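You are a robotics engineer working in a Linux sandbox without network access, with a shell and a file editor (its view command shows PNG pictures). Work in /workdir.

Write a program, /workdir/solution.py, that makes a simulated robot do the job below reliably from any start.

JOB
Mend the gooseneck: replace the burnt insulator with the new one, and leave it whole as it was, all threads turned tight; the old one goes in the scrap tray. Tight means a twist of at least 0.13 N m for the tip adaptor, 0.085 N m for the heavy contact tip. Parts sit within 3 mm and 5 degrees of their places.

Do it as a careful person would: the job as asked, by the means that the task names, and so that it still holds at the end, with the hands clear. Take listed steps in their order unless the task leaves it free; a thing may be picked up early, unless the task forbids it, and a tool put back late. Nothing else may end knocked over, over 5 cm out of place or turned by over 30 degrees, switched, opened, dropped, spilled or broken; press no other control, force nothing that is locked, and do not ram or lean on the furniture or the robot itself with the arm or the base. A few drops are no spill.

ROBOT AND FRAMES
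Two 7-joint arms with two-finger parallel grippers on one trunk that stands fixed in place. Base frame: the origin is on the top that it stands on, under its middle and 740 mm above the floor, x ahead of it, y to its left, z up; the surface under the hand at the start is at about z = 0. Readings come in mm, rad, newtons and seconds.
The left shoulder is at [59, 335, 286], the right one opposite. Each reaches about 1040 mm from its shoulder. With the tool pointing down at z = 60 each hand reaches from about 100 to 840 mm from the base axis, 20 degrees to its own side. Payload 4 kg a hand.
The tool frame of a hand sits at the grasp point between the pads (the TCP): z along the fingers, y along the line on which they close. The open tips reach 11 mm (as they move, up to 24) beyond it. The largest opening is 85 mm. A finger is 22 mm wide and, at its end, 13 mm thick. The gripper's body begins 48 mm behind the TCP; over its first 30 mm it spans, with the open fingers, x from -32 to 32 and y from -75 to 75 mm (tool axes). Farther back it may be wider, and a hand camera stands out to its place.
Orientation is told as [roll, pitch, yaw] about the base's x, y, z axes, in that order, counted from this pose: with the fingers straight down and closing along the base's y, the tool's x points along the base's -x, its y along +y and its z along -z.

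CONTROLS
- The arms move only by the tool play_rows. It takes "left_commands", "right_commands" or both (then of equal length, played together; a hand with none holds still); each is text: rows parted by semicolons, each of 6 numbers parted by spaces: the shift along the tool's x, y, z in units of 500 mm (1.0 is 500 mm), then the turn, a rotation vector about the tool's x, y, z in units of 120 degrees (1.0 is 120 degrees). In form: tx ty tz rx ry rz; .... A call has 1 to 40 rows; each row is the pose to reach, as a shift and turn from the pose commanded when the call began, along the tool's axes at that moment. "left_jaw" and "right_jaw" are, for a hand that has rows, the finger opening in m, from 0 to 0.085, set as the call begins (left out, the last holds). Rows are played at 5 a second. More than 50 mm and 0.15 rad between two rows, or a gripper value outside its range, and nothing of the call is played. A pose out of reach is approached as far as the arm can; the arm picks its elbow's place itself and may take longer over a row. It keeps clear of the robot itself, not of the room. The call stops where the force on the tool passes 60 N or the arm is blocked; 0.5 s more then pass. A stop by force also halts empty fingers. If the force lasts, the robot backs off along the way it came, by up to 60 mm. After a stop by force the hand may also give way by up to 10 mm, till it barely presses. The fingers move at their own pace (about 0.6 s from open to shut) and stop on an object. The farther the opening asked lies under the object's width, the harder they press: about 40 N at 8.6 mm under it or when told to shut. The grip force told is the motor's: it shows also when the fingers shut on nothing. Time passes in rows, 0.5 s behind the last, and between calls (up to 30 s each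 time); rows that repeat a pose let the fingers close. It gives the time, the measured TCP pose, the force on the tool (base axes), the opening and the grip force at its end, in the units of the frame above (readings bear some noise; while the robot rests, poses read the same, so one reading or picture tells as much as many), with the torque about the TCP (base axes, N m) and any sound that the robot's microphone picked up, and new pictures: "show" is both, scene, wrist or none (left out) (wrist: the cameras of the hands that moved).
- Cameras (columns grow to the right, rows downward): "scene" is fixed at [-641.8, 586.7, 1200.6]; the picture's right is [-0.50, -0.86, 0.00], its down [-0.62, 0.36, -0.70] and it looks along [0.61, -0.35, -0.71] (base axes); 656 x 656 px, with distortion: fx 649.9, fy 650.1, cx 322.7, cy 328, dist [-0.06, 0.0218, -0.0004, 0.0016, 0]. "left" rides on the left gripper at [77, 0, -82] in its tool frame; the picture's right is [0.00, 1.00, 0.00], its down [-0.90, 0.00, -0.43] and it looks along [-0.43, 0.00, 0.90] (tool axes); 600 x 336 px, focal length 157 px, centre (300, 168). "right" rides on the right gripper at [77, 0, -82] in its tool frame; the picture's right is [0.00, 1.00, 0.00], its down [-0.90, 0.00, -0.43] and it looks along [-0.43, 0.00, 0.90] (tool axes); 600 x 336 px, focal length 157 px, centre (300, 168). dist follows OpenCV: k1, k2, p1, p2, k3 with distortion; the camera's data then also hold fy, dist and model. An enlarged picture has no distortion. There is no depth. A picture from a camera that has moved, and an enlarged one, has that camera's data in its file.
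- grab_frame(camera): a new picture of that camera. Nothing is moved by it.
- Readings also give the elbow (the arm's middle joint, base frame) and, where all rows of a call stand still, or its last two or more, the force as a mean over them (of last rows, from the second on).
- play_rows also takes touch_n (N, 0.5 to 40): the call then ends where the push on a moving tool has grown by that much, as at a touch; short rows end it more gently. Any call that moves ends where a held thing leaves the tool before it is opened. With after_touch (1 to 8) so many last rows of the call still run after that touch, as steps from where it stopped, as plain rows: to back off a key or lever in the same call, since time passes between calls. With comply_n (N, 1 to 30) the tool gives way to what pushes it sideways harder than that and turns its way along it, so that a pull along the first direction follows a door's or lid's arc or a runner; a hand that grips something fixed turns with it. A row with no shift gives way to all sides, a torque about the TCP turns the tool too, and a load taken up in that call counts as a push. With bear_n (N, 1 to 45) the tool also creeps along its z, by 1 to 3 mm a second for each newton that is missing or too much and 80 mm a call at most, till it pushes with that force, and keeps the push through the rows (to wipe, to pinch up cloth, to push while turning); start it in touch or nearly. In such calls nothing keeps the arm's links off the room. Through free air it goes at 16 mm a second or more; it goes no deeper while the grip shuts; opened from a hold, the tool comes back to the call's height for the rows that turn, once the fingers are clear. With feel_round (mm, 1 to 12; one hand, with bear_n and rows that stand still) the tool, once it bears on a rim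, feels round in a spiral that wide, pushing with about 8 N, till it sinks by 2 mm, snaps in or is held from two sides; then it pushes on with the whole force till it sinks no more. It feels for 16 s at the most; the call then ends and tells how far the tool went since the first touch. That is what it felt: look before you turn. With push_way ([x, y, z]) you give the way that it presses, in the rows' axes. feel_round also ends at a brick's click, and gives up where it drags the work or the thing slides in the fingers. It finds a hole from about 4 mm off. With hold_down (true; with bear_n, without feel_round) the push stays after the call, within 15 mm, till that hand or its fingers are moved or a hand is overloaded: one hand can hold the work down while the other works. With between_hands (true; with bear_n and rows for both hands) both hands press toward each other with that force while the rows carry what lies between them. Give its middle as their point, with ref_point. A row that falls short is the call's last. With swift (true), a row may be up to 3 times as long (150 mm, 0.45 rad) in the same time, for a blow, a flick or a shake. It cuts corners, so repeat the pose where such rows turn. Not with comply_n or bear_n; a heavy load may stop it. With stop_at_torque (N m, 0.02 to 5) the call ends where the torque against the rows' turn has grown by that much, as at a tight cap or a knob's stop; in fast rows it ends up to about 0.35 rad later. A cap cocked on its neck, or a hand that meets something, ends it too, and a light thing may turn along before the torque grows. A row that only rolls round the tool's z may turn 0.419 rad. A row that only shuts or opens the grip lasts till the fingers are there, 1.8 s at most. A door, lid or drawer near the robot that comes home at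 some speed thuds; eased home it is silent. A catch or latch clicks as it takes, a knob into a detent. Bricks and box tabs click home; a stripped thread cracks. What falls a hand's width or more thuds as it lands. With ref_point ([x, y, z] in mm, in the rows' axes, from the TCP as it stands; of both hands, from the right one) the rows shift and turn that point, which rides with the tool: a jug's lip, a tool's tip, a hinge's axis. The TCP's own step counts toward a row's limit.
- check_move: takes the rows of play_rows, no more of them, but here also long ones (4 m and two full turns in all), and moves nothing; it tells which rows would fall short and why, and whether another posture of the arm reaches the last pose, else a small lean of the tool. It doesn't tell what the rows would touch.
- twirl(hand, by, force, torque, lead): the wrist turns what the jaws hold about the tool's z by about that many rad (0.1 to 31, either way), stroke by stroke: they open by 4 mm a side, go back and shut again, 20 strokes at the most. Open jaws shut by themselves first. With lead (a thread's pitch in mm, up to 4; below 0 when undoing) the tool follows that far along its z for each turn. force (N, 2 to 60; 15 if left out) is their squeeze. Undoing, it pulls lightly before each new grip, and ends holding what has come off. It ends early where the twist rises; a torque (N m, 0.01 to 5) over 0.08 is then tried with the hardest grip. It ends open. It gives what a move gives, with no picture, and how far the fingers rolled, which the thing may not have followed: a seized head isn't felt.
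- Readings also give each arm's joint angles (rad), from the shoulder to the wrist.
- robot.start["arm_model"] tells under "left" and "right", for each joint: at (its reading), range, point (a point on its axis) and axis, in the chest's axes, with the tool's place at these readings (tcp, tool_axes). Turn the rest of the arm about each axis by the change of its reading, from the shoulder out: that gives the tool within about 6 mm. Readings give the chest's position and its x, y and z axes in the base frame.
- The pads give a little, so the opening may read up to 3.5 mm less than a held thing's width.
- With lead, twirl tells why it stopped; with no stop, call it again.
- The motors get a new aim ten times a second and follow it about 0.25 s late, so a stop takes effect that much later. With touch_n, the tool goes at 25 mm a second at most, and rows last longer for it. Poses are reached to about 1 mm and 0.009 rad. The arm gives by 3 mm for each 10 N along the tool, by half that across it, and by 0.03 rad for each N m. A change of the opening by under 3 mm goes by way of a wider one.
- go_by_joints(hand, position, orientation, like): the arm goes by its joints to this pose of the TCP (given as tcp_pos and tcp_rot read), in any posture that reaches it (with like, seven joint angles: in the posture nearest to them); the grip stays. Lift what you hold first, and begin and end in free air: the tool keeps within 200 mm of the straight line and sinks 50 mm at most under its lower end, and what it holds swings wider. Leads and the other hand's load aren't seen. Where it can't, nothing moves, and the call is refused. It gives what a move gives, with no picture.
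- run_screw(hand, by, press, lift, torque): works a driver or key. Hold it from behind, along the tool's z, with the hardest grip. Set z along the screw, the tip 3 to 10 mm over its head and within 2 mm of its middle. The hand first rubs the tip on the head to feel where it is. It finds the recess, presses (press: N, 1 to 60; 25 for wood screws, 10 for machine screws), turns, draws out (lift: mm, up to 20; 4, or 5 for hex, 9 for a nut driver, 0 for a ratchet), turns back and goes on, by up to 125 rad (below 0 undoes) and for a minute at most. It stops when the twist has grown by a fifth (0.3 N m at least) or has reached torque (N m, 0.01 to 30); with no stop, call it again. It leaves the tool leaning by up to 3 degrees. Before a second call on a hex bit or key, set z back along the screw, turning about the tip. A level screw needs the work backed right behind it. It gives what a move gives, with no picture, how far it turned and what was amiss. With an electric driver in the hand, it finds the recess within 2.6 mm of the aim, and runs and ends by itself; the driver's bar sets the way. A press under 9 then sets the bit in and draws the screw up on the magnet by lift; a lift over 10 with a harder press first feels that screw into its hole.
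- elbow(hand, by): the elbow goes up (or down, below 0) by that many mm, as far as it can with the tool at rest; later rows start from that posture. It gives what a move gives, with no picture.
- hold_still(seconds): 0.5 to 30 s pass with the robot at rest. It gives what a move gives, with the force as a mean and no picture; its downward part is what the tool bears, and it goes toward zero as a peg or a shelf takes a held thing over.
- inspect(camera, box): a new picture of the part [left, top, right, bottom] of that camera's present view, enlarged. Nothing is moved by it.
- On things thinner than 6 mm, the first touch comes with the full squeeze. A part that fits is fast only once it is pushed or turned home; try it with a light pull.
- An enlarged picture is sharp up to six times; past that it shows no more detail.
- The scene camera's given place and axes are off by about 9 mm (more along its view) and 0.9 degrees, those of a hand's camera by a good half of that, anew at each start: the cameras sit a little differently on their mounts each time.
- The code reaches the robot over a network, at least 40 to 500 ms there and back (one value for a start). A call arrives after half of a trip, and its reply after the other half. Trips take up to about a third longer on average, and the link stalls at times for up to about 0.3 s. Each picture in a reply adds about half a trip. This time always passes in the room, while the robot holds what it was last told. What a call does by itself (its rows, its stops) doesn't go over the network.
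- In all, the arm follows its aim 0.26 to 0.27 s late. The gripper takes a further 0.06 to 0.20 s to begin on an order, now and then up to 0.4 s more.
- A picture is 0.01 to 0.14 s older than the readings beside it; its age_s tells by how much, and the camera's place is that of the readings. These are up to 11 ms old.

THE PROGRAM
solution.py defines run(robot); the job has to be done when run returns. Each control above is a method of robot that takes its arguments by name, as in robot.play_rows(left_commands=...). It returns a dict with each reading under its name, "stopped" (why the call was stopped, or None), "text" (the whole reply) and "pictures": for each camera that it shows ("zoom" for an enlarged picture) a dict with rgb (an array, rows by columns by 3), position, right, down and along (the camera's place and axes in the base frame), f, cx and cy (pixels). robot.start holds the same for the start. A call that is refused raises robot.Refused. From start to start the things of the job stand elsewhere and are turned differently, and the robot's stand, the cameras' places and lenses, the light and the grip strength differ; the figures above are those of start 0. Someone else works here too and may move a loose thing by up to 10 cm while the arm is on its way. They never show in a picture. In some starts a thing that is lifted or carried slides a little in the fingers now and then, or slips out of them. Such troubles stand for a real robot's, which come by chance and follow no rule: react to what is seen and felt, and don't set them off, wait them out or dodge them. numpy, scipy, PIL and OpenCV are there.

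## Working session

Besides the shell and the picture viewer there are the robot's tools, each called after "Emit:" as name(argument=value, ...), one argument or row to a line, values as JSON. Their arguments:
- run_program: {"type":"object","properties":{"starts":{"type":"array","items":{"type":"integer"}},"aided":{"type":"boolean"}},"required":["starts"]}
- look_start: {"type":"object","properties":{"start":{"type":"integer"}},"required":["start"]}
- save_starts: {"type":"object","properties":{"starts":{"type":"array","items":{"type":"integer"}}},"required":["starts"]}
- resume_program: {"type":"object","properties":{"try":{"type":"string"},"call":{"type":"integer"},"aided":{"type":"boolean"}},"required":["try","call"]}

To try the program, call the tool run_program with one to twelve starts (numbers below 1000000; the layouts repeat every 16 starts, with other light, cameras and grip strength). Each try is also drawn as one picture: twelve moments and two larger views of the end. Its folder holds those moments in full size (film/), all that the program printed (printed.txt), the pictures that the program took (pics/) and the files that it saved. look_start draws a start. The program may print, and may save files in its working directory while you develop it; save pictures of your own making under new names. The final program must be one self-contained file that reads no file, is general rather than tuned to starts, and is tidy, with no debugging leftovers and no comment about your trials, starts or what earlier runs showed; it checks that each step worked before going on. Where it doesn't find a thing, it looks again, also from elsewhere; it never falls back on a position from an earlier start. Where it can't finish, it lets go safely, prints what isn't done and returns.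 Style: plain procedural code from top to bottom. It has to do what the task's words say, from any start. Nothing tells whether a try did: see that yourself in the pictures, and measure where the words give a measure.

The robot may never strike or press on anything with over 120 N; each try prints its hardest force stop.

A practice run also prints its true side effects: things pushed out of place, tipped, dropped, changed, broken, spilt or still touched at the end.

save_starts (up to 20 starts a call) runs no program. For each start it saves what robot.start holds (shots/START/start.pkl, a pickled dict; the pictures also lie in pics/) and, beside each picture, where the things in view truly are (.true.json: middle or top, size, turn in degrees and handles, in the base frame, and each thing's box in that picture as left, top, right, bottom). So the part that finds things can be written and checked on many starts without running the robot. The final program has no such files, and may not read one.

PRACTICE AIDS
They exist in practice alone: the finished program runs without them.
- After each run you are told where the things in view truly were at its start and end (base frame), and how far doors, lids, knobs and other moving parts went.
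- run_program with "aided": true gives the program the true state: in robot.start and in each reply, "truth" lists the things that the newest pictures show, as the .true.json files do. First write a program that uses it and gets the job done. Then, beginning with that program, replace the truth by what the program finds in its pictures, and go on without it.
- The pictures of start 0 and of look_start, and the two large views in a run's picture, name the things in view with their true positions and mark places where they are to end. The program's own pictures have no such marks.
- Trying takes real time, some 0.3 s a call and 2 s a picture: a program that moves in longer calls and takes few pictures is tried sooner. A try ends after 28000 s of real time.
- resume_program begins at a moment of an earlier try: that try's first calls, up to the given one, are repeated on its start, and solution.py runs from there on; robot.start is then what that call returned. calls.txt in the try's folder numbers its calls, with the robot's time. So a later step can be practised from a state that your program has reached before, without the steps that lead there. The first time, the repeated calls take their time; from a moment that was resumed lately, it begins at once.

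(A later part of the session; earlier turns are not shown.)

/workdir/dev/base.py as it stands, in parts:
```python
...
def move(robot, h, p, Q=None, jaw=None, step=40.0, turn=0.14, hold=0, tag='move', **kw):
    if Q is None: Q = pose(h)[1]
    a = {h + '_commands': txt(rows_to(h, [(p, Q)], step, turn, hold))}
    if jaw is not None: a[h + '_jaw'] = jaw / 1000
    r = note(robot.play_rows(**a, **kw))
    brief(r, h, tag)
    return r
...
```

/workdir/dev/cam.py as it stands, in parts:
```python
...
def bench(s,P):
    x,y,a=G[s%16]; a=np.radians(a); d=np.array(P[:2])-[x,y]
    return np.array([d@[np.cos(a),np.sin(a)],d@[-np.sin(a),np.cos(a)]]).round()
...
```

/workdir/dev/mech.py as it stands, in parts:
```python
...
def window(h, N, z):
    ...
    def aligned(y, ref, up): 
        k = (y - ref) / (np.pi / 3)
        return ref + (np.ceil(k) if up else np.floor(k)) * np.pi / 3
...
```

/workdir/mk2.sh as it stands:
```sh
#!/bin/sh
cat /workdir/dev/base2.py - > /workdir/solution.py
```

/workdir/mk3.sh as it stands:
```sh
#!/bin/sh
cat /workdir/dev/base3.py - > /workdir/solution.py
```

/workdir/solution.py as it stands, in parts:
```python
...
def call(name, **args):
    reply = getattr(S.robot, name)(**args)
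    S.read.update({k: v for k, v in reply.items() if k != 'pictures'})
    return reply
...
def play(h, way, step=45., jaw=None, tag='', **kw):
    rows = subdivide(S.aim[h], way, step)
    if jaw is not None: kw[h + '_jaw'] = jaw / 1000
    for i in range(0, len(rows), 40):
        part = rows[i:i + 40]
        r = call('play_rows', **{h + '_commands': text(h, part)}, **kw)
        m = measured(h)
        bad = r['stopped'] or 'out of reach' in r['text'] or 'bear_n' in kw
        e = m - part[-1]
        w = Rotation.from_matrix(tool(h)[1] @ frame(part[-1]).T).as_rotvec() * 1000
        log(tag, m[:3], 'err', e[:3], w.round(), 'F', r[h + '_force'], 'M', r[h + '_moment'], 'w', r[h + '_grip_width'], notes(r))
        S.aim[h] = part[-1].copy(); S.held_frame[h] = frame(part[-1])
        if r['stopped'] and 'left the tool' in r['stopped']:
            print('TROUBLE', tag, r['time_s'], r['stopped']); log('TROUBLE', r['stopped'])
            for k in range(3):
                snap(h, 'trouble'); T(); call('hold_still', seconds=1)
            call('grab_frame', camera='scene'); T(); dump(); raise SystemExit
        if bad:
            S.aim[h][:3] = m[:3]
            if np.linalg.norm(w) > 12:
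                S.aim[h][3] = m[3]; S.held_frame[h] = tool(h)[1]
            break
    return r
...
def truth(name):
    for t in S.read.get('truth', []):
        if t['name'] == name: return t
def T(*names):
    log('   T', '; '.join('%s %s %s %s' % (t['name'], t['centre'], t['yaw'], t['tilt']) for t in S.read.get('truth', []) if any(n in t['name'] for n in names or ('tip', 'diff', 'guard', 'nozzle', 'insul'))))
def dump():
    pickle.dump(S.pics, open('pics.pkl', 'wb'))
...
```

```bash
cd /workdir && cat > src/1_head.py <<'E'
"""Mends the gooseneck: swaps its burnt insulator for the new one.

One arm, the worker, takes off the nozzle and the spatter guard, unscrews the "head" (adaptor,
diffuser and contact tip in one piece), stands it in the guard, swaps the insulators and builds
all up again. The other arm helps with what lies out of the worker's reach.

Lengths are in mm, angles in rad. A pose of a hand is [x, y, z, yaw, pitch] of its TCP.
A place of a part is [x, y, z, heading, lean]: the middle of its foot and the way its axis points.
A site of a large thing is [x, y, yaw].
"""
import re
from types import SimpleNamespace

import cv2
import numpy as np
from scipy.optimize import least_squares
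from scipy.spatial.transform import Rotation

HANDS = ('left', 'right')
SHOULDER = {'left': np.array([60.0, 330.0, 286.0]), 'right': np.array([60.0, -330.0, 286.0])}
OUTWARD = {'left': 1, 'right': -1}
TURN = 2 * np.pi
HEX = TURN / 6
DOWN = np.diag([-1.0, 1.0, -1.0])
UP = np.array([0.0, 0.0, 1.0])
X, Y, Z, YAW, PITCH = np.eye(5)
ROLLS = np.arange(0.35, TURN - 0.3, 0.35)  # yaws that the wrist allows, from the arm's bearing

LEAD = 1.25  # of the adaptor's thread
THREAD = 4.5  # how far the head sinks as it is screwed in
TIGHT = 0.2  # N m on the tip, which passes through both threads
SURE = 0.4  # the least likeness at which a part counts as seen

# Ranges of log(red/green), log(blue/green) and log(brightness), counted from the bench's wood.
COLOURS = {
    'wood': ((-0.06, 0.07), (-0.14, 0.10), (-1.0, 0.6)),
    'plate': ((-0.30, -0.13), (0.26, 0.47), (-2.0, -0.45)),
    'blue': ((-0.80, -0.22), (0.50, 1.20), (-1.3, 0.4)),
    'yellow': ((-0.05, 0.22), (-1.60, -0.25), (-1.3, 0.7)),
    'white': ((-0.22, -0.05), (0.10, 0.36), (-0.4, 1.3)),
    'steel': ((-0.35, -0.02), (0.10, 0.50), (-0.6, 1.5)),
    'red': ((0.22, 1.60), (-0.05, 0.50), (-1.9, 0.6)),
    'green': ((-0.90, -0.20), (-0.25, 0.19), (-1.7, 0.6)),
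    'copper': ((0.15, 0.80), (-0.50, 0.08), (-1.5, 0.9)),
    'burnt': ((-0.08, 0.30), (0.08, 0.36), (-1.9, -0.4)),
}

# shape: stretches (from height, radius, to height, radius, colour) along the axis; bore: radius
# of the opening on top; home: height of the foot on the gooseneck; draw: how far it is lifted to
# come off; grip: height of the TCP over the foot, and width: between the pads there; waist: the
# height at which it is gripped when it lies.
PARTS = {
    'nozzle': SimpleNamespace(
        shape=[(0, 14, 62, 14, 'steel'), (62, 14, 80, 11.5, 'steel')],
        bore=9, home=125, draw=95, grip=65, width=27.7, waist=42),
    'guard': SimpleNamespace(
        shape=[(0, 10.3, 14, 10.3, 'green')],
        bore=7.7, home=171, draw=50, grip=26.5, width=20.2, waist=7),
    'head': SimpleNamespace(
        shape=[(12, 9, 23, 9, 'yellow'), (23, 9.2, 41, 9.2, 'white'),
               (41, 6.5, 58, 6.5, 'copper'), (58, 5.8, 72.5, 3.5, 'copper')],
        bore=0, home=130, draw=35, grip=68.5, width=12.5, waist=31),
    'burnt insulator': SimpleNamespace(
        shape=[(0, 10.5, 16, 10.5, 'burnt')],
        bore=0, home=125, draw=35, grip=26.5, width=20.7, waist=8),
    'new insulator': SimpleNamespace(
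        shape=[(0, 10.5, 16, 10.5, 'red')],
        bore=7.5, home=125, draw=35, grip=26.5, width=20.7, waist=8),
}

CELL = 5
GRID = np.stack(np.meshgrid(np.arange(-400, 900, CELL), np.arange(-800, 800, CELL),
                            indexing='ij'), -1).astype(float)

S = SimpleNamespace()  # what is known of the robot and the bench; filled by begin()


class Setback(Exception):
    """A try that failed and may be made again."""


def unit(vectors):
    return vectors / (np.linalg.norm(vectors, axis=-1, keepdims=True) + 1e-9)


def toward(angle):
    return np.array([np.cos(angle), np.sin(angle), 0.0])


def apart(points, point):
    """Distance as seen from above."""
    return np.linalg.norm(points[..., :2] - point[:2], axis=-1)


def lattice(*ranges):
    """All combinations of the given values, one to a row."""
    return np.stack(np.meshgrid(*ranges, indexing='ij'), -1).reshape(-1, len(ranges)).astype(float)


def border(left, right, half_width, z, count=9):
    """Points round a rectangle."""
    return np.vstack([lattice(np.linspace(left, right, count), [-half_width, half_width], [z]),
                      lattice([left, right], np.linspace(-half_width, half_width, count), [z])])


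def placed(points, site):
    """Points given in the frame of a thing at that site, in the base frame."""
    return Rotation.from_euler('z', site[2]).apply(points) + [site[0], site[1], 0]


def within(points, site, left, right, half_width):
    """Whether the points lie over that rectangle of a thing."""
    offsets = points[..., :2] - site[:2]
    along, across = offsets @ toward(site[2])[:2], offsets @ toward(site[2] + np.pi / 2)[:2]
    return (left < along) & (along < right) & (np.abs(across) < half_width)


def other(hand):
    return HANDS[hand == 'left']


def call(name, **arguments):
    reply = getattr(S.robot, name)(**arguments)
    S.read.update(reply)
    return reply

E
cat > src/2_see.py <<'E'

# ---------------------------------------------------------------- pictures

def log_colour(rgb):
    level = np.log(cv2.GaussianBlur(rgb.astype(np.float32), (0, 0), 0.6) + 6)
    return np.dstack([level[..., 0] - level[..., 1], level[..., 2] - level[..., 1], level.mean(-1)])


def wood_colour(views):
    """The bench's colour as one camera sees it: the large, mildly warm share of its pictures."""
    colours = np.concatenate([view.colour[::3, ::3].reshape(-1, 3) for view in views])
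    warmth = colours[:, 0] - colours[:, 1]
    chosen = (warmth > 0.05) & (warmth < 0.6)
    for _ in range(4):
        if not chosen.any():
            raise Setback('the bench is not in sight')
        wood = np.median(colours[chosen], 0)
        chosen = np.abs(warmth - wood[0] + wood[1]) < 0.1
    return wood


def make_view(hand, picture):
    return SimpleNamespace(
        hand=hand, colour=log_colour(picture['rgb']), f=picture['f'],
        position=np.array(picture['position'], float),
        centre=np.array([picture['cx'], picture['cy']]) - 0.5,
        axes=np.column_stack([picture['right'], picture['down'], picture['along']]))


def look(hand):
    view = make_view(hand, call('grab_frame', camera=hand)['pictures'][hand])
    S.views.append(view)
    return view


def zoom(hand, point, size):
    """An enlarged view of a square of about that size around the point."""
    first, (position, axes) = S.first_view[hand]
    now, now_axes = tool(hand)
    turn = now_axes @ axes.T
    view = SimpleNamespace(hand=hand, f=first.f, centre=first.centre, axes=turn @ first.axes,
                           position=now + turn @ (first.position - position))
    half = int(np.clip(size / 2 * view.f / np.linalg.norm(point - view.position), 45, 150))
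    middle = np.clip(project(view, point), half, np.array(first.colour.shape[1::-1]) - half).astype(int)
    box = np.r_[middle - half, middle + half].tolist()
    return make_view(hand, call('inspect', camera=hand, box=box)['pictures']['zoom'])


def mask(view, colour):
    low, high = (np.array(COLOURS[colour]).T + S.wood[view.hand]).astype(float)
    return cv2.inRange(view.colour, low, high).astype(np.float32) / 255


def camera(view, mount=None):
    """Place and axes of a view's camera, with the error of its mount taken out."""
    mount = S.mount[view.hand] if mount is None else mount
    return view.position + view.axes @ mount[:3], view.axes @ Rotation.from_rotvec(mount[3:]).as_matrix()


def project(view, points, mount=None):
    position, axes = camera(view, mount)
    seen = (points - position) @ axes
    return seen[..., :2] / np.maximum(seen[..., 2:], 1e-2) * view.f + view.centre


def sample(image, pixels, border_mode=cv2.BORDER_CONSTANT):
    pixels = np.clip(pixels, -9, 9999).astype(np.float32)
    return cv2.remap(image, pixels[..., 0], pixels[..., 1], cv2.INTER_LINEAR, borderMode=border_mode)


# ---------------------------------------------------------------- large things on the bench

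def layer(views, colour, height):
    """For each cell at that height, the share of the views that show the colour there."""
    points = np.dstack([GRID, np.full(GRID.shape[:2], float(height))])
    hits, count = 0, 0
    for view in views:
        pixels = project(view, points)
        open_view = np.ones(view.colour.shape[:2], np.float32)
        open_view[200:] = 0  # the hand's own fingers
        hits += sample(mask(view, colour) * open_view, pixels)
        count += sample(open_view, pixels)
    return hits / (count + 0.3)


def match(views, pattern, yaws, least, near=None, reach=0):
    """The site at which a pattern of (colour, weight, points) fits best, if it scores enough."""
    pad = 60
    layers = {(colour, z): np.pad(layer(views, colour, z), pad)
              for colour, _, points in pattern for z in set(points[:, 2])}
    rows, columns = GRID.shape[:2]
    allowed = True if near is None else apart(GRID, near) < reach
    best, best_score = None, least
    for yaw in yaws:
        score = np.zeros((rows, columns), np.float32)
        for colour, weight, points in pattern:
            shifts = np.round(placed(points, (0, 0, yaw))[:, :2] / CELL).astype(int) + pad
            for (i, j), z in zip(shifts, points[:, 2]):
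                score += weight / len(points) * layers[colour, z][i:i + rows, j:j + columns]
        score *= allowed
        cell = np.unravel_index(np.argmax(score), score.shape)
        if score[cell] > best_score:
            best, best_score = np.r_[GRID[cell], yaw], score[cell]
    return best


def find_gooseneck(views, near=None):
    """Site of the nozzle's axis, found by the black plate and its blue block."""
    rim = border(-40, 114, 37, 10)
    pattern = [('plate', 0.3, rim), ('wood', -0.6, rim), ('wood', 0.3, border(-56, 130, 53, 0)),
               ('blue', 0.4, lattice([60, 70, 80], [-15, 0, 15], [35]))]
    yaws = np.arange(0, TURN, 0.05) if near is None else near[2] + np.arange(-0.2, 0.2, 0.01)
    return match(views, pattern, yaws, 0.35, near, 30)


def find_tray(views):
    pattern = [('yellow', 1.0, np.vstack([border(-54, 54, 39, 15), border(-25, 25, 15, 15)])),
               ('yellow', -1.0, border(-78, 78, 63, 15))]
    return match(views, pattern, np.arange(0, np.pi, 0.1), 0.35, S.neck, 650)


def on_sheet(across, rises):
    """Points on the leaflet's leaning sheet, counted from the middle of its lower edge."""
    grid = lattice(across, rises)
    return np.column_stack([grid[:, 0], 0.5 * grid[:, 1], grid[:, 1]])


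def find_leaflet(views):
    """Site of the leaflet, which stands behind the gooseneck and faces the same way."""
    inside = on_sheet(np.linspace(-200, 200, 9), [10, 90, 170, 250])
    before = lattice(np.linspace(-200, 200, 9), [-12], [0])
    beside = on_sheet([-225, 225], [10, 90, 170])
    pattern = [('white', 0.6, inside), ('wood', -1.0, inside), ('wood', 0.3, before), ('wood', 0.1, beside)]
    return match(views, pattern, S.neck[2] + np.arange(-0.6, 0.6, 0.03), 0.3, S.neck, 480)


def mark_bare(views):
    """Notes the cells at which these views show the bare bench."""
    points = np.dstack([GRID, np.zeros(GRID.shape[:2])])
    for view in views:
        wood = cv2.erode(mask(view, 'wood'), np.ones((3, 3)))
        S.bare |= sample(wood, project(view, points)) > 0.9


def floor_at(points):
    """Height of what a part would rest on there."""
    heights = 10.0 * within(points, S.neck, -48, 122, 45)
    return heights if S.tray is None else np.where(within(points, S.tray, -65, 65, 50), 4.0, heights)


# ---------------------------------------------------------------- the parts in pictures

def axis_of(places):
    heading, lean = places[..., 3], places[..., 4]
    return np.stack([np.sin(lean) * np.cos(heading), np.sin(lean) * np.sin(heading), np.cos(lean)], -1)


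def length_of(name):
    return PARTS[name].shape[-1][2]


def radius_of(name):
    return max(stretch[1] for stretch in PARTS[name].shape)


def point_on(places, height):
    return places[..., :3] + height * axis_of(places)


def moved_along(places, distance):
    return np.concatenate([point_on(places, distance), places[..., 3:]], -1)


def stands(place):
    return np.cos(place[4]) > 0.7


def on_neck(place):
    return place[2] > 100


def contour(name, standing):
    """Points on a part's outline: height, radius, angle from the camera's side, the outward
    direction (along the radius, along the axis) and the colour within."""
    part = PARTS[name]
    _, _, top, top_radius, top_colour = part.shape[-1]
    foot, foot_radius, _, _, foot_colour = part.shape[0]
    circle, half = np.arange(0, TURN, TURN / 20), np.linspace(-1.3, 1.3, 8)
    points = [(top, part.bore, a, -1, 0, top_colour) for a in circle if standing and part.bore]
    if standing and name == 'nozzle':  # its sides mirror the bench, only the rim shows
        return points + [(top, top_radius, a, 1, 0, top_colour) for a in circle]
    points += [(top - 0.3, top_radius - 0.3, np.pi + a, 1, 1, top_colour) for a in half]
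    points += [(foot + 0.3, foot_radius - 0.3, a, 1, -1, foot_colour) for a in half]
    for low, low_radius, high, high_radius, colour in part.shape:
        for share in np.linspace(0.15, 0.85, 3 + int(high - low) // 12):
            height, radius = low + share * (high - low), low_radius + share * (high_radius - low_radius)
            points += [(height, radius, a, 1, 0, colour) for a in (-np.pi / 2, np.pi / 2)]
    return points


def likeness(view, name, places, span):
    """From 0 to 1 for each place: how well the part's outline, looked at span mm to both
    sides, parts its own colour from another one."""
    points = contour(name, stands(places[0]))
    height, radius, angle, outward, onward = (np.array([p[k] for p in points])[:, None] for k in range(5))
    colours = np.array([p[5] for p in points])
    eye = camera(view)[0]
    reach = max(1.2, span * view.f / np.linalg.norm(point_on(places, length_of(name)).mean(0) - eye))
    image = cv2.GaussianBlur(view.colour, (0, 0), 0.45 * reach)
    masks = {colour: cv2.GaussianBlur(mask(view, colour), (0, 0), 0.45 * reach) for colour in set(colours)}
    scores = []
    for batch in np.array_split(places, len(places) // 4000 + 1):
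        axis = axis_of(batch)[:, None]
        sight = eye - point_on(batch, length_of(name) / 2)[:, None]
        facing = (sight * axis).sum(-1, keepdims=True)
        near_side = unit(sight - facing * axis) * np.where(facing > 0, 1, -1)
        radial = np.cos(angle) * near_side + np.sin(angle) * np.cross(axis, near_side)
        edge = batch[:, None, :3] + height * axis + radius * radial
        pixels = project(view, edge)
        normal = reach * unit(project(view, edge + 0.1 * (outward * radial + onward * axis)) - pixels)
        inner, outer = (sample(image, pixels + side * normal, cv2.BORDER_REPLICATE) for side in (-1, 1))
        step = np.tanh(np.linalg.norm(outer - inner, axis=-1) / 0.3)
        for colour, own in masks.items():
            step[:, colours == colour] *= sample(own, (pixels - normal)[:, colours == colour])
        scores.append(step.mean(1))
    return np.concatenate(scores)


def fit(view, name, places, span=1.0):
    """The best of these places, bettered in the ways in which the part can move, and its likeness."""
    moves = [Z] if on_neck(places[0]) else [X, Y] if stands(places[0]) else [X, Y, 0.06 * YAW]
    return refine(view, name, places, moves, span)


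def refine(view, name, places, moves, span=1.0):
    steps = lattice(*[[-1, 0, 1]] * len(moves)) @ np.array(moves)
    middle = length_of(name) / 2
    for scale in (span, span, 1, 1, 0.5, 0.5, 0.25, 0.25, 0.12):
        scores = likeness(view, name, places, max(0.6, scale))
        best = places[np.argmax(scores)]
        places = moved_along(moved_along(best, middle) + scale * steps, -middle)
    return best, scores.max()


def around(place, reach, step, turns=(0,)):
    """Places on a square about this one."""
    shifts = np.arange(-reach, reach + 0.01, step)
    return place + lattice(shifts, shifts, [0], turns, [0])


def calibrate(views, name, places):
    """Sets a camera's mount from views of one part, which each of them saw at a place of its
    own. Gives the part's true place and the largest misfit that is left."""
    top = length_of(name) * axis_of(places[0])
    pixels = [project(view, point_on(place, length_of(name))) for view, place in zip(views, places)]

    def misfit(guess):
        point = np.r_[guess[:2], places[0][2]] + top
        errors = [(project(view, point, guess[2:]) - pixel) / view.f * np.linalg.norm(point - view.position)
                  for view, pixel in zip(views, pixels)]
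        return np.r_[np.ravel(errors), 0.2 * guess[2:5] / 3.5, 0.2 * guess[5:] / 0.006]

    result = least_squares(misfit, np.r_[places[0][:2], np.zeros(6)], x_scale=[1] * 5 + [0.005] * 3)
    S.mount[views[0].hand] = result.x[2:]
    return np.r_[result.x[:2], places[0][2:]], np.abs(result.fun[:-6]).max()

E
cat > src/3_move.py <<'E'

# ---------------------------------------------------------------- moving an arm

def frame(pose):
    return Rotation.from_euler('ZY', pose[3:5]).as_matrix() @ DOWN


def tool(hand):
    """Measured place and axes of the TCP."""
    axes = Rotation.from_euler('xyz', S.read[hand + '_tcp_rot']).as_matrix() @ DOWN
    return np.array(S.read[hand + '_tcp_pos'], float), axes


def bearing(hand, point):
    return np.arctan2(point[1] - SHOULDER[hand][1], point[0] - SHOULDER[hand][0])


def pose_at(hand, point, yaw, pitch=0.0):
    """A pose whose yaw is wound as the wrist has to take it."""
    return np.r_[point[:3], bearing(hand, point) + (yaw - bearing(hand, point)) % TURN, pitch]


def take_measured_aim(hand):
    position, axes = tool(hand)
    yaw = np.arctan2(-axes[0, 1], axes[1, 1])
    S.aim[hand] = pose_at(hand, position, yaw, np.arctan2(-axes[:, 2] @ toward(yaw), -axes[2, 2]))
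    S.axes[hand] = axes


def rows_along(start, way, step, turn=0.14):
    rows = []
    for end in way:
        change = end - start
        count = int(np.ceil(max(np.linalg.norm(change[:3]) / step, np.linalg.norm(change[3:]) / turn, 1e-9)))
        rows += [start + change * (index + 1) / count for index in range(count)]
        start = end
    return rows


def commands(hand, rows):
    lines, last = [], np.zeros(3)
    for row in rows:
        turn = Rotation.from_matrix(S.axes[hand].T @ frame(row)).as_rotvec()
        if np.linalg.norm(turn - last) > np.pi:
            turn -= TURN * unit(turn)
        last = turn
        shift = (row[:3] - S.aim[hand][:3]) @ S.axes[hand]
        lines.append(' '.join('%.6f' % value for value in np.r_[shift / 500, turn / (TURN / 3)]))
    return {hand + '_commands': '; '.join(lines)}


def play(hand, way, step=40, jaw=None, **options):
    """Moves through these poses. Tells whether a stop that was asked for ended the move."""
    if jaw is not None:
        options[hand + '_jaw'] = jaw / 1000
    rows = rows_along(S.aim[hand], way, step)
    for first in range(0, len(rows), 40):
        batch, start = rows[first:first + 40], S.aim[hand]
        reply = call('play_rows', **commands(hand, batch), **options)
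        stopped, short = reply['stopped'] or '', 'out of reach' in reply['text']
        if "row's line" in reply['text']:
            line = batch[-1] - start
            share = (tool(hand)[0] - start[:3]) @ line[:3] / (line[:3] @ line[:3] + 1e-9)
            S.aim[hand] = start + share * line
            S.axes[hand] = frame(S.aim[hand])
        elif stopped or short or 'bear_n' in options:
            take_measured_aim(hand)
        else:
            S.aim[hand], S.axes[hand] = batch[-1], frame(batch[-1])
        if 'left the tool' in stopped and S.load[hand]:
            raise Setback('the %s slipped out of the fingers' % lose(hand))
        if short or 'limit' in stopped or 'blocked' in stopped:
            raise Setback('the %s arm was held up' % hand)
        if stopped:
            return True
    return False


def shift(hand, change, step=40, **options):
    return play(hand, [S.aim[hand] + change], step, **options)


def set_jaw(hand, width):
    """Gives the opening that the fingers come to."""
    play(hand, [S.aim[hand]], jaw=width)
    return S.read[hand + '_grip_width']


def first_short_row(hand, rows):
    """Index of the first of these poses that the arm would not get to, or None."""
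    text = call('check_move', **commands(hand, rows))['text']
    if 'every row is in reach' in text:
        return None
    row = re.search(r'row (\d+)', text)
    return int(row.group(1)) - 1 if row else 0


def lower(hand, goal, beyond, step):
    """Goes over the goal and straight down till something is touched. Gives the height left."""
    play(hand, [S.aim[hand] + (goal[:2] - tool(hand)[0][:2]) @ np.array([X, Y])] * 2)
    shift(hand, (goal[2] - beyond - S.aim[hand][2]) * Z, step, touch_n=3)
    return tool(hand)[0][2] - goal[2]


# ---------------------------------------------------------------- keeping clear

def balls(points, radius):
    return np.column_stack([points, np.full(len(points), radius)])


def obstacles(target=None):
    """What stands on the bench, as balls (x, y, z, radius), without what is right at the target."""
    plate = lattice(np.linspace(-42, 116, 14), np.linspace(-39, 39, 7), [7])
    block = lattice(np.linspace(36, 79, 5), np.linspace(-18, 18, 4), [34])
    neck = np.vstack([np.linspace([45, 0, 45], [0, 0, 95], 7), [[0, 0, 108]]])
    things = [balls(placed(plate, S.neck), 7), balls(placed(block, S.neck), 9), balls(placed(neck, S.neck), 17),
              balls(lattice([0], [0], np.arange(20, 400, 40)), 45)]  # the last is the robot's mast
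    if S.leaflet is not None:
        things.append(balls(placed(on_sheet(np.linspace(-215, 215, 19), np.linspace(5, 255, 12)), S.leaflet), 18))
    if S.tray is not None:
        things.append(balls(placed(border(-63, 63, 48, 21, 16), S.tray), 5))
    clutter = GRID[(cv2.dilate(S.bare.astype(np.uint8), np.ones((3, 3))) > 0) & ~S.bare]
    clutter = clutter[~within(clutter, S.neck, -63, 137, 60) & (apart(clutter, S.neck) < 700)]
    if S.tray is not None:
        clutter = clutter[~within(clutter, S.tray, -85, 85, 70)]
    things += [balls(np.column_stack([clutter, np.full(len(clutter), z)]), 3) for z in (12, 38)]
    for name, place in S.place.items():
        if target is None or apart(place, target) > 5:
            heights = np.linspace(radius_of(name) / 2, length_of(name) - radius_of(name) / 2, 6)
            things.append(balls(point_on(place, heights[:, None]), radius_of(name)))
    things = np.vstack(things)
    return things if target is None or not on_neck(target) else things[apart(things, target) > 20]


def room(hand, poses, jaw, things):
    """The least distance from the hand, at any of these poses, to the things and the bench."""
    half = jaw / 2
    boxes = [((-20, -half - 35, -48), (20, half + 35, -14)), ((-34, -70, -85), (34, 70, -48)),
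             ((-62, -46, -370), (45, 46, -70)), ((40, -22, -120), (108, 22, -72)),
             ((40, -50, -180), (103, 50, -140)), ((-11, -half - 14, -14), (11, half + 14, 24))]
    load = S.load[hand]
    if load:
        ends = np.array([load.foot, load.foot + length_of(load.name) * load.axis])
        girth = radius_of(load.name) * np.sqrt(np.maximum(1 - load.axis ** 2, 0))
        boxes.append((ends.min(0) - girth, ends.max(0) + girth))
    middle, size = np.mean(boxes, 1), np.ptp(boxes, axis=1) / 2
    least = np.inf
    for pose in poses:
        axes = frame(pose)
        near = things[np.linalg.norm(things[:, :3] - pose[:3] + 140 * axes[:, 2], axis=1) < 300]
        outside = np.abs(((near[:, :3] - pose[:3]) @ axes)[:, None] - middle) - size
        gaps = np.linalg.norm(np.maximum(outside, 0), axis=-1) - near[:, 3:]
        heights = pose[2] + middle @ axes[2] - size @ np.abs(axes[2])
        least = min(least, gaps.min(initial=np.inf), heights[:5].min())
    return least


def in_reach(hand, pose):
    wrist = pose[:3] - 309 * frame(pose)[:, 2]
    roll = pose[3] - bearing(hand, wrist)
    return (250 < np.linalg.norm(wrist - SHOULDER[hand]) < 728 and apart(pose, SHOULDER[hand]) > 120
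            and 0.3 < roll < TURN - 0.3)


def ranked(hand, poses, jaw, target=None):
    """Those of the poses that are in reach and have room above them, the handiest first."""
    things, rated = obstacles(target), []
    for pose in poses:
        if in_reach(hand, pose):
            gap = room(hand, [pose + rise * Z for rise in (0, 20, 45)], jaw, things)
            if gap > 2:
                rated.append((0.4 * abs(pose[3] - S.aim[hand][3]) + 6 * abs(pose[4]) - 0.2 * min(gap, 15), pose))
    return [pose for _, pose in sorted(rated, key=lambda pair: pair[0])]


def swing(hand, start, end):
    """Poses from start to end on an arc round the arm's base."""
    ends = np.array([[apart(pose, SHOULDER[hand]), bearing(hand, pose), *pose[2:]] for pose in (start, end)])
    count = len(rows_along(start, [end], 35))
    return [np.r_[SHOULDER[hand][:2] + radius * toward(angle)[:2], rest]
            for radius, angle, *rest in np.linspace(*ends, count + 1)]


def go(hand, goals, above=0, jaw=None):
    """Brings the hand, clear of all things, that far above the first of the goals that it can get
    to. Gives that goal, or None."""
    if goals and not S.resting[other(hand)]:
        rest(other(hand))
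    things, start = obstacles(), S.aim[hand]
    width = max(jaw or 0, S.read[hand + '_grip_width'])
    for goal in goals[:30]:
        end, checks = goal + above * Z, 0
        for height in (0, 100, 140, 180, 220, 260, 295, 330, 370):
            arc = swing(hand, *(pose + max(height - pose[2], 0) * Z for pose in (start, end)))
            if checks == 2 or abs(goal[3] - start[3]) > 4.7 or room(hand, arc, width, things) < 15:
                continue
            checks += 1
            if first_short_row(hand, arc[:-1:4] + [arc[-1], goal]) is None:
                S.resting[hand] = False
                play(hand, arc + [end, end], jaw=jaw)
                return goal
    return None


def overhead(hand, point, height=290, roll=np.pi):
    """Poses high over the point, or as near to it as the arm gets, by preference at that roll."""
    angle = bearing(hand, point)
    radius = np.clip(apart(point, SHOULDER[hand]), 260, 650)
    spot = SHOULDER[hand][:2] + radius * toward(angle)[:2]
    return [np.r_[spot, height, angle + turn, 0] for turn in sorted(ROLLS, key=lambda turn: abs(turn - roll))]


def rest(hand):
    """Draws the arm back out of the other one's way."""
    angle = bearing(hand, S.neck) + (0 if hand == S.worker else OUTWARD[hand] * np.pi / 2)
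    if S.aim[hand][2] < 320:
        inward = SHOULDER[hand] + 420 * toward(bearing(hand, S.aim[hand]))
        go(hand, overhead(hand, inward, 360))
    spot = np.r_[SHOULDER[hand][:2] + 230 * toward(angle)[:2], 450]
    call('go_by_joints', hand=hand, position=spot.tolist(), orientation=[0, 0, angle % TURN - np.pi],
         like=[-OUTWARD[hand] * angle, -0.2, 0, 1.57, 0, 1.76, 0])
    take_measured_aim(hand)
    S.resting[hand] = True

E
cat > src/4_job.py <<'E'

# ---------------------------------------------------------------- finding the parts

def home_of(name):
    return np.array([S.neck[0], S.neck[1], PARTS[name].home, 0, 0])


def note_place(name, place):
    S.place[name] = S.last_seen[name] = place
    if not on_neck(place):  # the bench under a known part counts as free
        S.bare |= apart(GRID, point_on(place, length_of(name) / 2)) < 30


def lose(hand):
    """Notes that the hand's part is gone and where to look for it. Gives its name."""
    name, S.load[hand] = S.load[hand].name, None
    S.last_seen[name] = np.r_[tool(hand)[0][:2], 0, 0, 0]
    return name


def close_view(hand, name, place):
    return zoom(hand, point_on(place, length_of(name) * (0.7 if stands(place) else 0.5)), 60 + length_of(name))


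def confirm(hand, name):
    """Looks closely where the part is taken to be, and notes its place, or that it isn't there."""
    place = S.place.pop(name)
    if on_neck(place):
        places = home_of(name) + np.arange(-2, 22)[:, None] * Z
    else:
        places = around(place, 12, 1.5, [0] if stands(place) else [-0.2, -0.1, 0, 0.1, 0.2])
    found, score = fit(close_view(hand, name, place), name, places)
    if score > SURE:
        note_place(name, found)
    return score > SURE


def scan(hand, name, centre):
    """Looks for the part, standing or lying, within a hand's length of a point on the bench."""
    view = zoom(hand, np.r_[centre[:2], 20], 330)
    centre = np.r_[centre[:2], 0, 0, 0]
    standing = around(centre, 126, 2)
    lying = around(centre + np.pi / 2 * PITCH, 126, 4, np.arange(0, TURN if length_of(name) > 30 else np.pi, 0.2))
    standing[:, 2], lying[:, 2] = floor_at(standing), floor_at(lying) + radius_of(name)
    kinds = [standing + (2.5 * Z if name == 'head' else 0), moved_along(lying, -length_of(name) / 2),
             home_of(name) + np.arange(0, 22)[:, None] * Z]
    found, score = max((fit(view, name, places, 2.5) for places in kinds), key=lambda pair: pair[1])
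    if score > SURE:
        note_place(name, found)
    return score > SURE


def search(name):
    """Looks for the part where it was last seen, from several sides, and then farther off."""
    last = S.last_seen[name]
    stations = [(last, roll) for roll in (np.pi, 1.6, 4.7)]
    stations += [(last[:3] + 200 * toward(angle), np.pi) for angle in np.arange(0, TURN, HEX)]
    for centre, roll in stations:
        for hand in sorted((S.worker, other(S.worker)), key=lambda hand: apart(centre, SHOULDER[hand]) > 800):
            if go(hand, overhead(hand, centre, 290, roll), jaw=85) is not None:
                mark_bare([look(hand)])
                if scan(hand, name, centre):
                    return
                break
    raise Setback('the %s is not to be seen' % name)


def align_camera(hand, name):
    """Finds the error of the camera's mount by looking at one part from several sides."""
    start, views, places = S.aim[hand], [], []
    for rise, turn in ((45, 0), (45, 1), (20, -1), (0, 1), (0, 0)):
        goals = [np.r_[S.place[name][:2], start[2:]] + rise * Z + share * turn * YAW for share in (1, 0.6)]
        if go(hand, goals) is None:
            continue
        view = close_view(hand, name, S.place[name])
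        moves = [X, Y] if stands(S.place[name]) else [X, Y, 0.06 * YAW]
        found, score = refine(view, name, around(S.place[name], 24, 1), moves)
        if score > SURE:
            views, places, S.place[name] = views + [view], places + [found], found
        if rise:
            look(hand)
    if len(views) < 4:
        raise Setback('the %s is not clearly seen' % name)
    place = calibrate(views, name, places)[0]
    place, misfit = calibrate(views, name, [refine(view, name, around(place, 2, 1), moves)[0] for view in views])
    if misfit > 1.5:
        raise Setback('the views of the %s disagree' % name)
    note_place(name, place)
    S.aligned.add(hand)


def look_round(hand):
    rolls = (1.05, np.pi, 5.24)
    angle = bearing(hand, S.aim[hand])
    for roll in rolls[::1 if S.aim[hand][3] - angle < np.pi else -1]:
        pose = np.r_[S.aim[hand][:3], angle + roll, 0]
        if first_short_row(hand, rows_along(S.aim[hand], [pose], 40, 1.0)) is None:
            play(hand, [pose, pose])
            look(hand)
    S.wood[hand] = wood_colour([view for view in S.views if view.hand == hand])


def find_the_gooseneck():
    for hand in HANDS:
        if S.neck is None and hand in S.wood:  # look from somewhere else than before
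            angle = bearing(hand, S.aim[hand]) - OUTWARD[hand] * 0.3
            pose = np.r_[SHOULDER[hand][:2] + 400 * toward(angle)[:2], 430, S.aim[hand][3:]]
            if first_short_row(hand, [pose]) is None:
                play(hand, [pose])
        look_round(hand)
    S.neck = find_gooseneck(S.views)
    if S.neck is None:
        raise Setback('the gooseneck is not in sight')
    S.worker = min(HANDS, key=lambda hand: abs(apart(S.neck, SHOULDER[hand]) - 520))


def measure_the_gooseneck():
    hand = S.worker
    note_place('nozzle', home_of('nozzle'))
    if go(hand, overhead(hand, S.neck, 245, np.pi + OUTWARD[hand] * 1.6), jaw=50) is None:
        raise Setback('the gooseneck is out of reach')
    align_camera(hand, 'nozzle')
    site = find_gooseneck(S.views, S.neck)
    S.neck = np.r_[S.place['nozzle'][:2], S.neck[2] if site is None else site[2]]
    S.hex = S.neck[2]
    for name in ('guard', 'head', 'burnt insulator'):
        note_place(name, home_of(name))
    S.window = [wrist_limit(hand, -1), wrist_limit(hand, 1)]
    S.tray, S.leaflet = find_tray(S.views), find_leaflet(S.views)
    mark_bare(S.views)
    red = match(S.views, [('red', 1.0, border(-5, 5, 5, 10, 3))], [0], 0.15, S.neck, 450)
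    S.last_seen['new insulator'] = np.r_[S.neck[:2], 0, 0, 0]
    if red is not None:
        note_place('new insulator', np.r_[red[:2], 0, 0, 0])


def wrist_limit(hand, sense):
    """The farthest yaw to which the hand can turn over the gooseneck in that sense."""
    end = bearing(hand, S.neck) + ROLLS[-(sense > 0)]
    for height in (165, 205):
        start = np.r_[S.neck[:2], height, S.aim[hand][3], 0]
        rows = [start] + rows_along(start, [start + (end - start[3]) * YAW], 40, 0.15)
        short = first_short_row(hand, rows)
        end = rows[-1 if short is None else max(short - 2, 0)][3]
    return end


# ---------------------------------------------------------------- picking up and setting down

def opening(name):
    return 2 * radius_of(name) + 18


def grasps(hand, name, place, righting):
    """Poses for gripping the part. A lying one is gripped from above, or, for righting it,
    with the hand leaning over its top end, so that it leans back once the part stands."""
    part, angle = PARTS[name], bearing(hand, place)
    if stands(place):
        yaws = S.hex + HEX * np.arange(6) if name == 'head' else angle + ROLLS
        pitches = [0] if on_neck(place) or name == 'head' else [0, -0.3, 0.3, -0.6, 0.6]
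        pad = point_on(place, part.grip - 16)
        return [pose_at(hand, pad + 2.5 * bool(pitch) * UP - 16 * frame([0, 0, 0, yaw, pitch])[:, 2], yaw, pitch)
                for yaw in yaws for pitch in pitches]
    poses = []
    for side, pitch in ((0, 0.9), (np.pi, -0.67)) if righting else ((0, 0), (np.pi, 0)):
        lean = abs(pitch)
        height = place[2] - radius_of(name) + 2 + 24 * np.cos(lean) + 11 * np.sin(lean)
        point = point_on(place, part.waist + (height - place[2]) * np.tan(lean) - 2 * righting)
        poses.append(pose_at(hand, np.r_[point[:2], height], place[3] + side, pitch))
    return poses


def approach(name, user, righting):
    """Brings a hand over the part, by preference its user. Gives the hand and its grasp."""
    place = S.place[name]
    choices = [(user, True)] if righting and not stands(place) else []
    for hand, leaning in choices + [(user, False), (other(user), False)]:
        poses = grasps(hand, name, place, leaning)
        goal = go(hand, ranked(hand, poses, opening(name), place), 55, opening(name))
        if goal is not None:
            return hand, goal, leaning
    del S.place[name]
    raise Setback('no hand can get at the %s' % name)


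def hover(name, user, righting=False):
    """Ends with a hand over the part, which it has just seen. Gives the hand and its grasp."""
    for _ in range(5):
        if name not in S.place:
            search(name)
        expected = S.place[name]
        hand, goal, leaning = approach(name, user, righting)
        if hand not in S.aligned:
            try:
                align_camera(hand, name)
            except Setback:
                del S.place[name]
                raise
        elif confirm(hand, name) and apart(S.place[name], expected) < 4:
            poses = grasps(hand, name, S.place[name], leaning)
            return hand, min(poses, key=lambda pose: np.linalg.norm((pose - goal)[3:]))
    raise Setback('the %s is not where it seems to be' % name)


def grab(name, user, righting):
    """Grips the part and lifts it. Gives the hand that has it."""
    hand, goal = hover(name, user, righting)
    place = S.place[name]
    play(hand, [np.r_[S.aim[hand][:3], goal[3:]]])
    if lower(hand, goal, 0, 4) > 3:
        raise Setback('the fingers met something beside the %s' % name)
    width = PARTS[name].width if stands(place) else 2 * radius_of(name)
    if abs(set_jaw(hand, 0) - width) > 2:
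        raise Setback('the %s is not rightly between the fingers' % name)
    if name == 'head' and on_neck(place):
        unscrew(hand)
        place = np.r_[place[:2], tool(hand)[0][2] - PARTS[name].grip, 0, 0]
    position, axes = tool(hand)
    S.load[hand] = SimpleNamespace(name=name, foot=(place[:3] - position) @ axes * [1, 0, 1],
                                   axis=unit(axis_of(place) @ frame(S.aim[hand]) * [1, 0, 1]))
    del S.place[name]
    play(hand, rows_along(S.aim[hand], [S.aim[hand] + 12 * Z], 4) +
         [S.aim[hand] + (PARTS[name].draw if on_neck(place) else 35) * Z], 12)
    check_load(hand)
    return hand


def check_load(hand):
    if S.read[hand + '_grip_width'] < 8:
        raise Setback('the %s is no longer in the fingers' % lose(hand))


def upright_pitch(hand):
    """The hand's pitch at which the part in it stands upright."""
    axis = S.load[hand].axis
    return np.arctan2(axis[0], -axis[2])


def holding_pose(hand, point, height, yaw, pitch):
    """The pose that brings the held part's axis, at that height over its foot, to the point."""
    load = S.load[hand]
    return pose_at(hand, point[:3] - frame([0, 0, 0, yaw, pitch]) @ (load.foot + height * load.axis), yaw, pitch)


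def upright_poses(hand, place):
    return [holding_pose(hand, place, 0, bearing(hand, place) + roll, upright_pitch(hand)) for roll in ROLLS]


def held_place(hand, pose):
    load, axes = S.load[hand], frame(pose)
    axis = axes @ load.axis
    return np.r_[pose[:3] + axes @ load.foot, np.arctan2(axis[1], axis[0]), np.arccos(np.clip(axis[2], -1, 1))]


def release(hand, place):
    """Lets the part go at that place and rises. Tells whether it is then seen there."""
    name, S.load[hand] = S.load[hand].name, None
    if name == 'head':
        S.hex = S.aim[hand][3]
    set_jaw(hand, opening(name))
    note_place(name, place)
    play(hand, [S.aim[hand] + 55 * Z] * 2, 15)
    return confirm(hand, name)


def free_spots(hands):
    """Points on the bare bench that these hands can get at, the handiest first."""
    clear = cv2.distanceTransform(S.bare.astype(np.uint8), cv2.DIST_L2, 5) * CELL
    free = (clear > 28) & (apart(GRID, S.neck) > 110)
    for hand in hands:
        free &= np.abs(apart(GRID, SHOULDER[hand]) - 475) < 190
    for name, place in S.place.items():
        free &= apart(GRID, point_on(place, length_of(name) / 2)) > 95
    if S.tray is not None:
        free &= ~within(GRID, S.tray, -100, 100, 85)
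    cost = apart(GRID, S.neck) - 2 * np.minimum(clear, 60)
    if len(hands) == 1 and S.tray is not None and apart(S.tray, SHOULDER[S.worker]) > 650:
        cost += 100 * (apart(GRID, S.tray) < 300)  # the way to the tray is kept for handing over
    spots = []
    while free.any() and len(spots) < 25:
        spots.append(np.r_[GRID[free][np.argmin(cost[free])], 0, 0, 0])
        free &= apart(GRID, spots[-1]) > 35
    return spots


def set_down(hand, user):
    """Puts the held part on a free spot for its user: upright if the grip allows, else lying
    so that it can be righted there."""
    name = S.load[hand].name
    upright = abs(upright_pitch(hand)) < 1.1 and name != 'head'
    for spot in free_spots({hand, user}):
        if upright:
            poses = upright_poses(hand, spot)
        else:
            pitch = upright_pitch(hand) - np.copysign(np.pi / 2, upright_pitch(hand))
            poses = [holding_pose(hand, spot[:3] + radius_of(name) * UP, PARTS[name].waist,
                                  bearing(hand, spot) + roll, pitch) for roll in ROLLS]
            poses = [pose for pose in poses if name == 'burnt insulator' or
                     ranked(user, grasps(user, name, held_place(hand, pose), True), opening(name))]
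        goal = go(hand, ranked(hand, poses, opening(name))[:6], 35)
        if goal is not None:
            check_load(hand)
            if lower(hand, goal, 4, 2.5) < 15:
                return release(hand, held_place(hand, goal))
            shift(hand, 40 * Z, 15)
            S.bare &= apart(GRID, spot) > 15
    raise Setback('there is no free spot for the %s' % name)


def take(name, user, righting=True):
    """Ends with the part in its user's fingers, if need be by way of a spot on the bench."""
    for _ in range(4):
        hand = grab(name, user, righting)
        if hand == user and (not righting or abs(upright_pitch(hand)) < (1.1 if name == 'head' else 0.05)):
            return
        set_down(hand, user)
    raise Setback('the %s could not be gripped upright' % name)


# ---------------------------------------------------------------- the threads

def flats_yaw(sense, offset=0.0):
    """The first yaw, going through the wrist's range in that sense, at which the pads meet the
    head's flats, or lie by that offset to them."""
    start = S.window[sense < 0]
    return start + sense * ((sense * (S.hex + offset - start)) % HEX)


def stroke(hand, sense, **options):
    """Grips the tip anew and turns it by up to half a turn; sense 1 undoes. Gives the angle."""
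    start = flats_yaw(sense)
    play(hand, [S.aim[hand], np.r_[S.aim[hand][:3], start, 0]], jaw=26)
    if abs(set_jaw(hand, 0) - PARTS['head'].width) > 2:
        raise Setback('the contact tip is not between the fingers')
    turn = np.clip(S.window[sense > 0] - start, -np.pi, np.pi)
    lowest = PARTS['head'].home + PARTS['head'].grip
    rise = np.clip(S.aim[hand][2] + LEAD * turn / TURN, lowest, lowest + THREAD) - S.aim[hand][2]
    stopped = shift(hand, turn * YAW + rise * Z, **options)
    S.hex = S.aim[hand][3]
    return abs(S.hex - start), stopped


def unscrew(hand):
    """Turns the gripped head till a light pull lifts it."""
    for _ in range(24):
        before = S.aim[hand]
        if not shift(hand, 5 * Z, 1.5, touch_n=4) and abs(S.read[hand + '_force'][2]) < 4:
            return
        play(hand, [before])
        stroke(hand, 1)
    raise Setback('the head does not come out')


def loosen_adaptor():
    """Breaks the adaptor loose, so that the tip stays tight in it as the head is unscrewed.
    The pads reach only its corners, as the diffuser above it is wider than its flats."""
    hand, goal = hover('head', S.worker)
    for offset in (0, 0.3, -0.3):
        start = flats_yaw(1, HEX / 2 - 0.15 + offset)
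        play(hand, [np.r_[S.aim[hand][:3], start, 0]])
        if lower(hand, np.r_[goal[:2], PARTS['head'].home + 36], 0, 4) > 3:
            raise Setback('the fingers met something beside the head')
        gripped = set_jaw(hand, 0) > 18.75
        if gripped:
            shift(hand, 0.26 * YAW)
            shift(hand, 0.26 * YAW)
            gripped = S.read[hand + '_grip_width'] > 18.75
        set_jaw(hand, opening('head'))
        if gripped:
            S.hex = S.aim[hand][3] - HEX / 2 + 0.15
            shift(hand, 70 * Z, 15)
            return
    raise Setback('the pads slip on the adaptor')


def twist(hand):
    return np.mean([call('hold_still', seconds=0.5)[hand + '_moment'][2] for _ in range(6)])


def screw_in_head():
    hand, goal = hover('head', S.worker)
    if lower(hand, goal, 0, 4) > 3:
        raise Setback('the fingers met something beside the head')
    idle = twist(hand)
    for _ in range(24):
        if stroke(hand, -1, stop_at_torque=0.1)[1] and tighten(hand, idle):
            break
    else:
        raise Setback('the head does not get tight')
    set_jaw(hand, opening('head'))
    play(hand, [S.aim[hand] + 55 * Z] * 2, 15)
    if not confirm(hand, 'head') or abs(S.place['head'][2] - PARTS['head'].home) > 2.5:
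        raise Setback('the head is not home')


def tighten(hand, idle):
    """Turns on in small steps. Tells whether the twist got high enough within the wrist's range."""
    for _ in range(20):
        if twist(hand) - idle > TIGHT:
            return True
        if S.aim[hand][3] - 0.06 < S.window[0]:
            break
        shift(hand, -0.06 * YAW)
        S.hex = S.aim[hand][3]
    return False


# ---------------------------------------------------------------- the steps of the job

def take_off(name):
    if name in S.place and not on_neck(S.place[name]) and stands(S.place[name]):
        return
    take(name, S.worker)
    if not set_down(S.worker, S.worker):
        raise Setback('the %s is not where it was put' % name)


def take_off_head():
    """Stands the head in the guard, where it can be gripped by its tip again."""
    hand = S.worker
    if 'head' not in S.place:
        search('head')
    if not on_neck(S.place['head']):
        return
    take('head', hand)
    stand = S.place['guard'] + 2.5 * Z
    goal = go(hand, ranked(hand, upright_poses(hand, stand), opening('head'), stand), 35)
    if goal is None:
        raise Setback('the guard is out of reach')
    for offset in (0 * X, 2 * X, -2 * X, 2 * Y, -2 * Y):
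        check_load(hand)
        if lower(hand, goal + offset, 4, 2.5) < 6:
            if not release(hand, stand):
                raise Setback('the head does not stand in the guard')
            return
        shift(hand, 4 * Z)
    raise Setback('the head does not go into the guard')


def in_tray(name):
    return name in S.place and S.place[name][2] < 30 and within(S.place[name], S.tray, -65, 65, 50)


def tray_poses(hand, height):
    """Poses that bring what is that far beyond the TCP to the middle of the tray."""
    return [pose_at(hand, np.r_[S.tray[:2], 14] - height * frame([0, 0, 0, yaw, pitch])[:, 2], yaw, pitch)
            for yaw in bearing(hand, S.tray) + ROLLS for pitch in (0, -0.3, 0.3, -0.6, 0.6)]


def look_for_tray(hand):
    """Notes the tray's site as seen from over it, or else from the bench around."""
    centre = S.neck if S.tray is None else S.tray
    for station in [centre] + [centre + 200 * toward(angle) for angle in np.arange(0, TURN, HEX)]:
        if go(hand, overhead(hand, station, 260)) is not None:
            site = find_tray([look(hand)])
            if site is not None:
                S.tray = site
                return
    raise Setback('the scrap tray is not in sight')


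def scrap_burnt_insulator():
    name = 'burnt insulator'
    if S.tray is None:
        look_for_tray(S.worker)
    if name not in S.place:
        search(name)
    if in_tray(name):
        return
    hands = [hand for hand in (S.worker, other(S.worker)) if ranked(hand, tray_poses(hand, 18), opening(name))]
    if not hands:
        S.tray = None
        raise Setback('the scrap tray is out of reach')
    hand = hands[0]
    take(name, hand, righting=False)
    for _ in range(3):
        goal = go(hand, ranked(hand, tray_poses(hand, 18), opening(name)), 90)
        if goal is None:
            raise Setback('the %s hand does not get to the tray' % hand)
        expected, site = S.tray, find_tray([look(hand)])
        if site is None:
            look_for_tray(hand)
            continue
        S.tray = site
        if apart(site, expected) < 15:
            check_load(hand)
            if lower(hand, goal, 8, 3) > 10:
                raise Setback('the hand met something over the tray')
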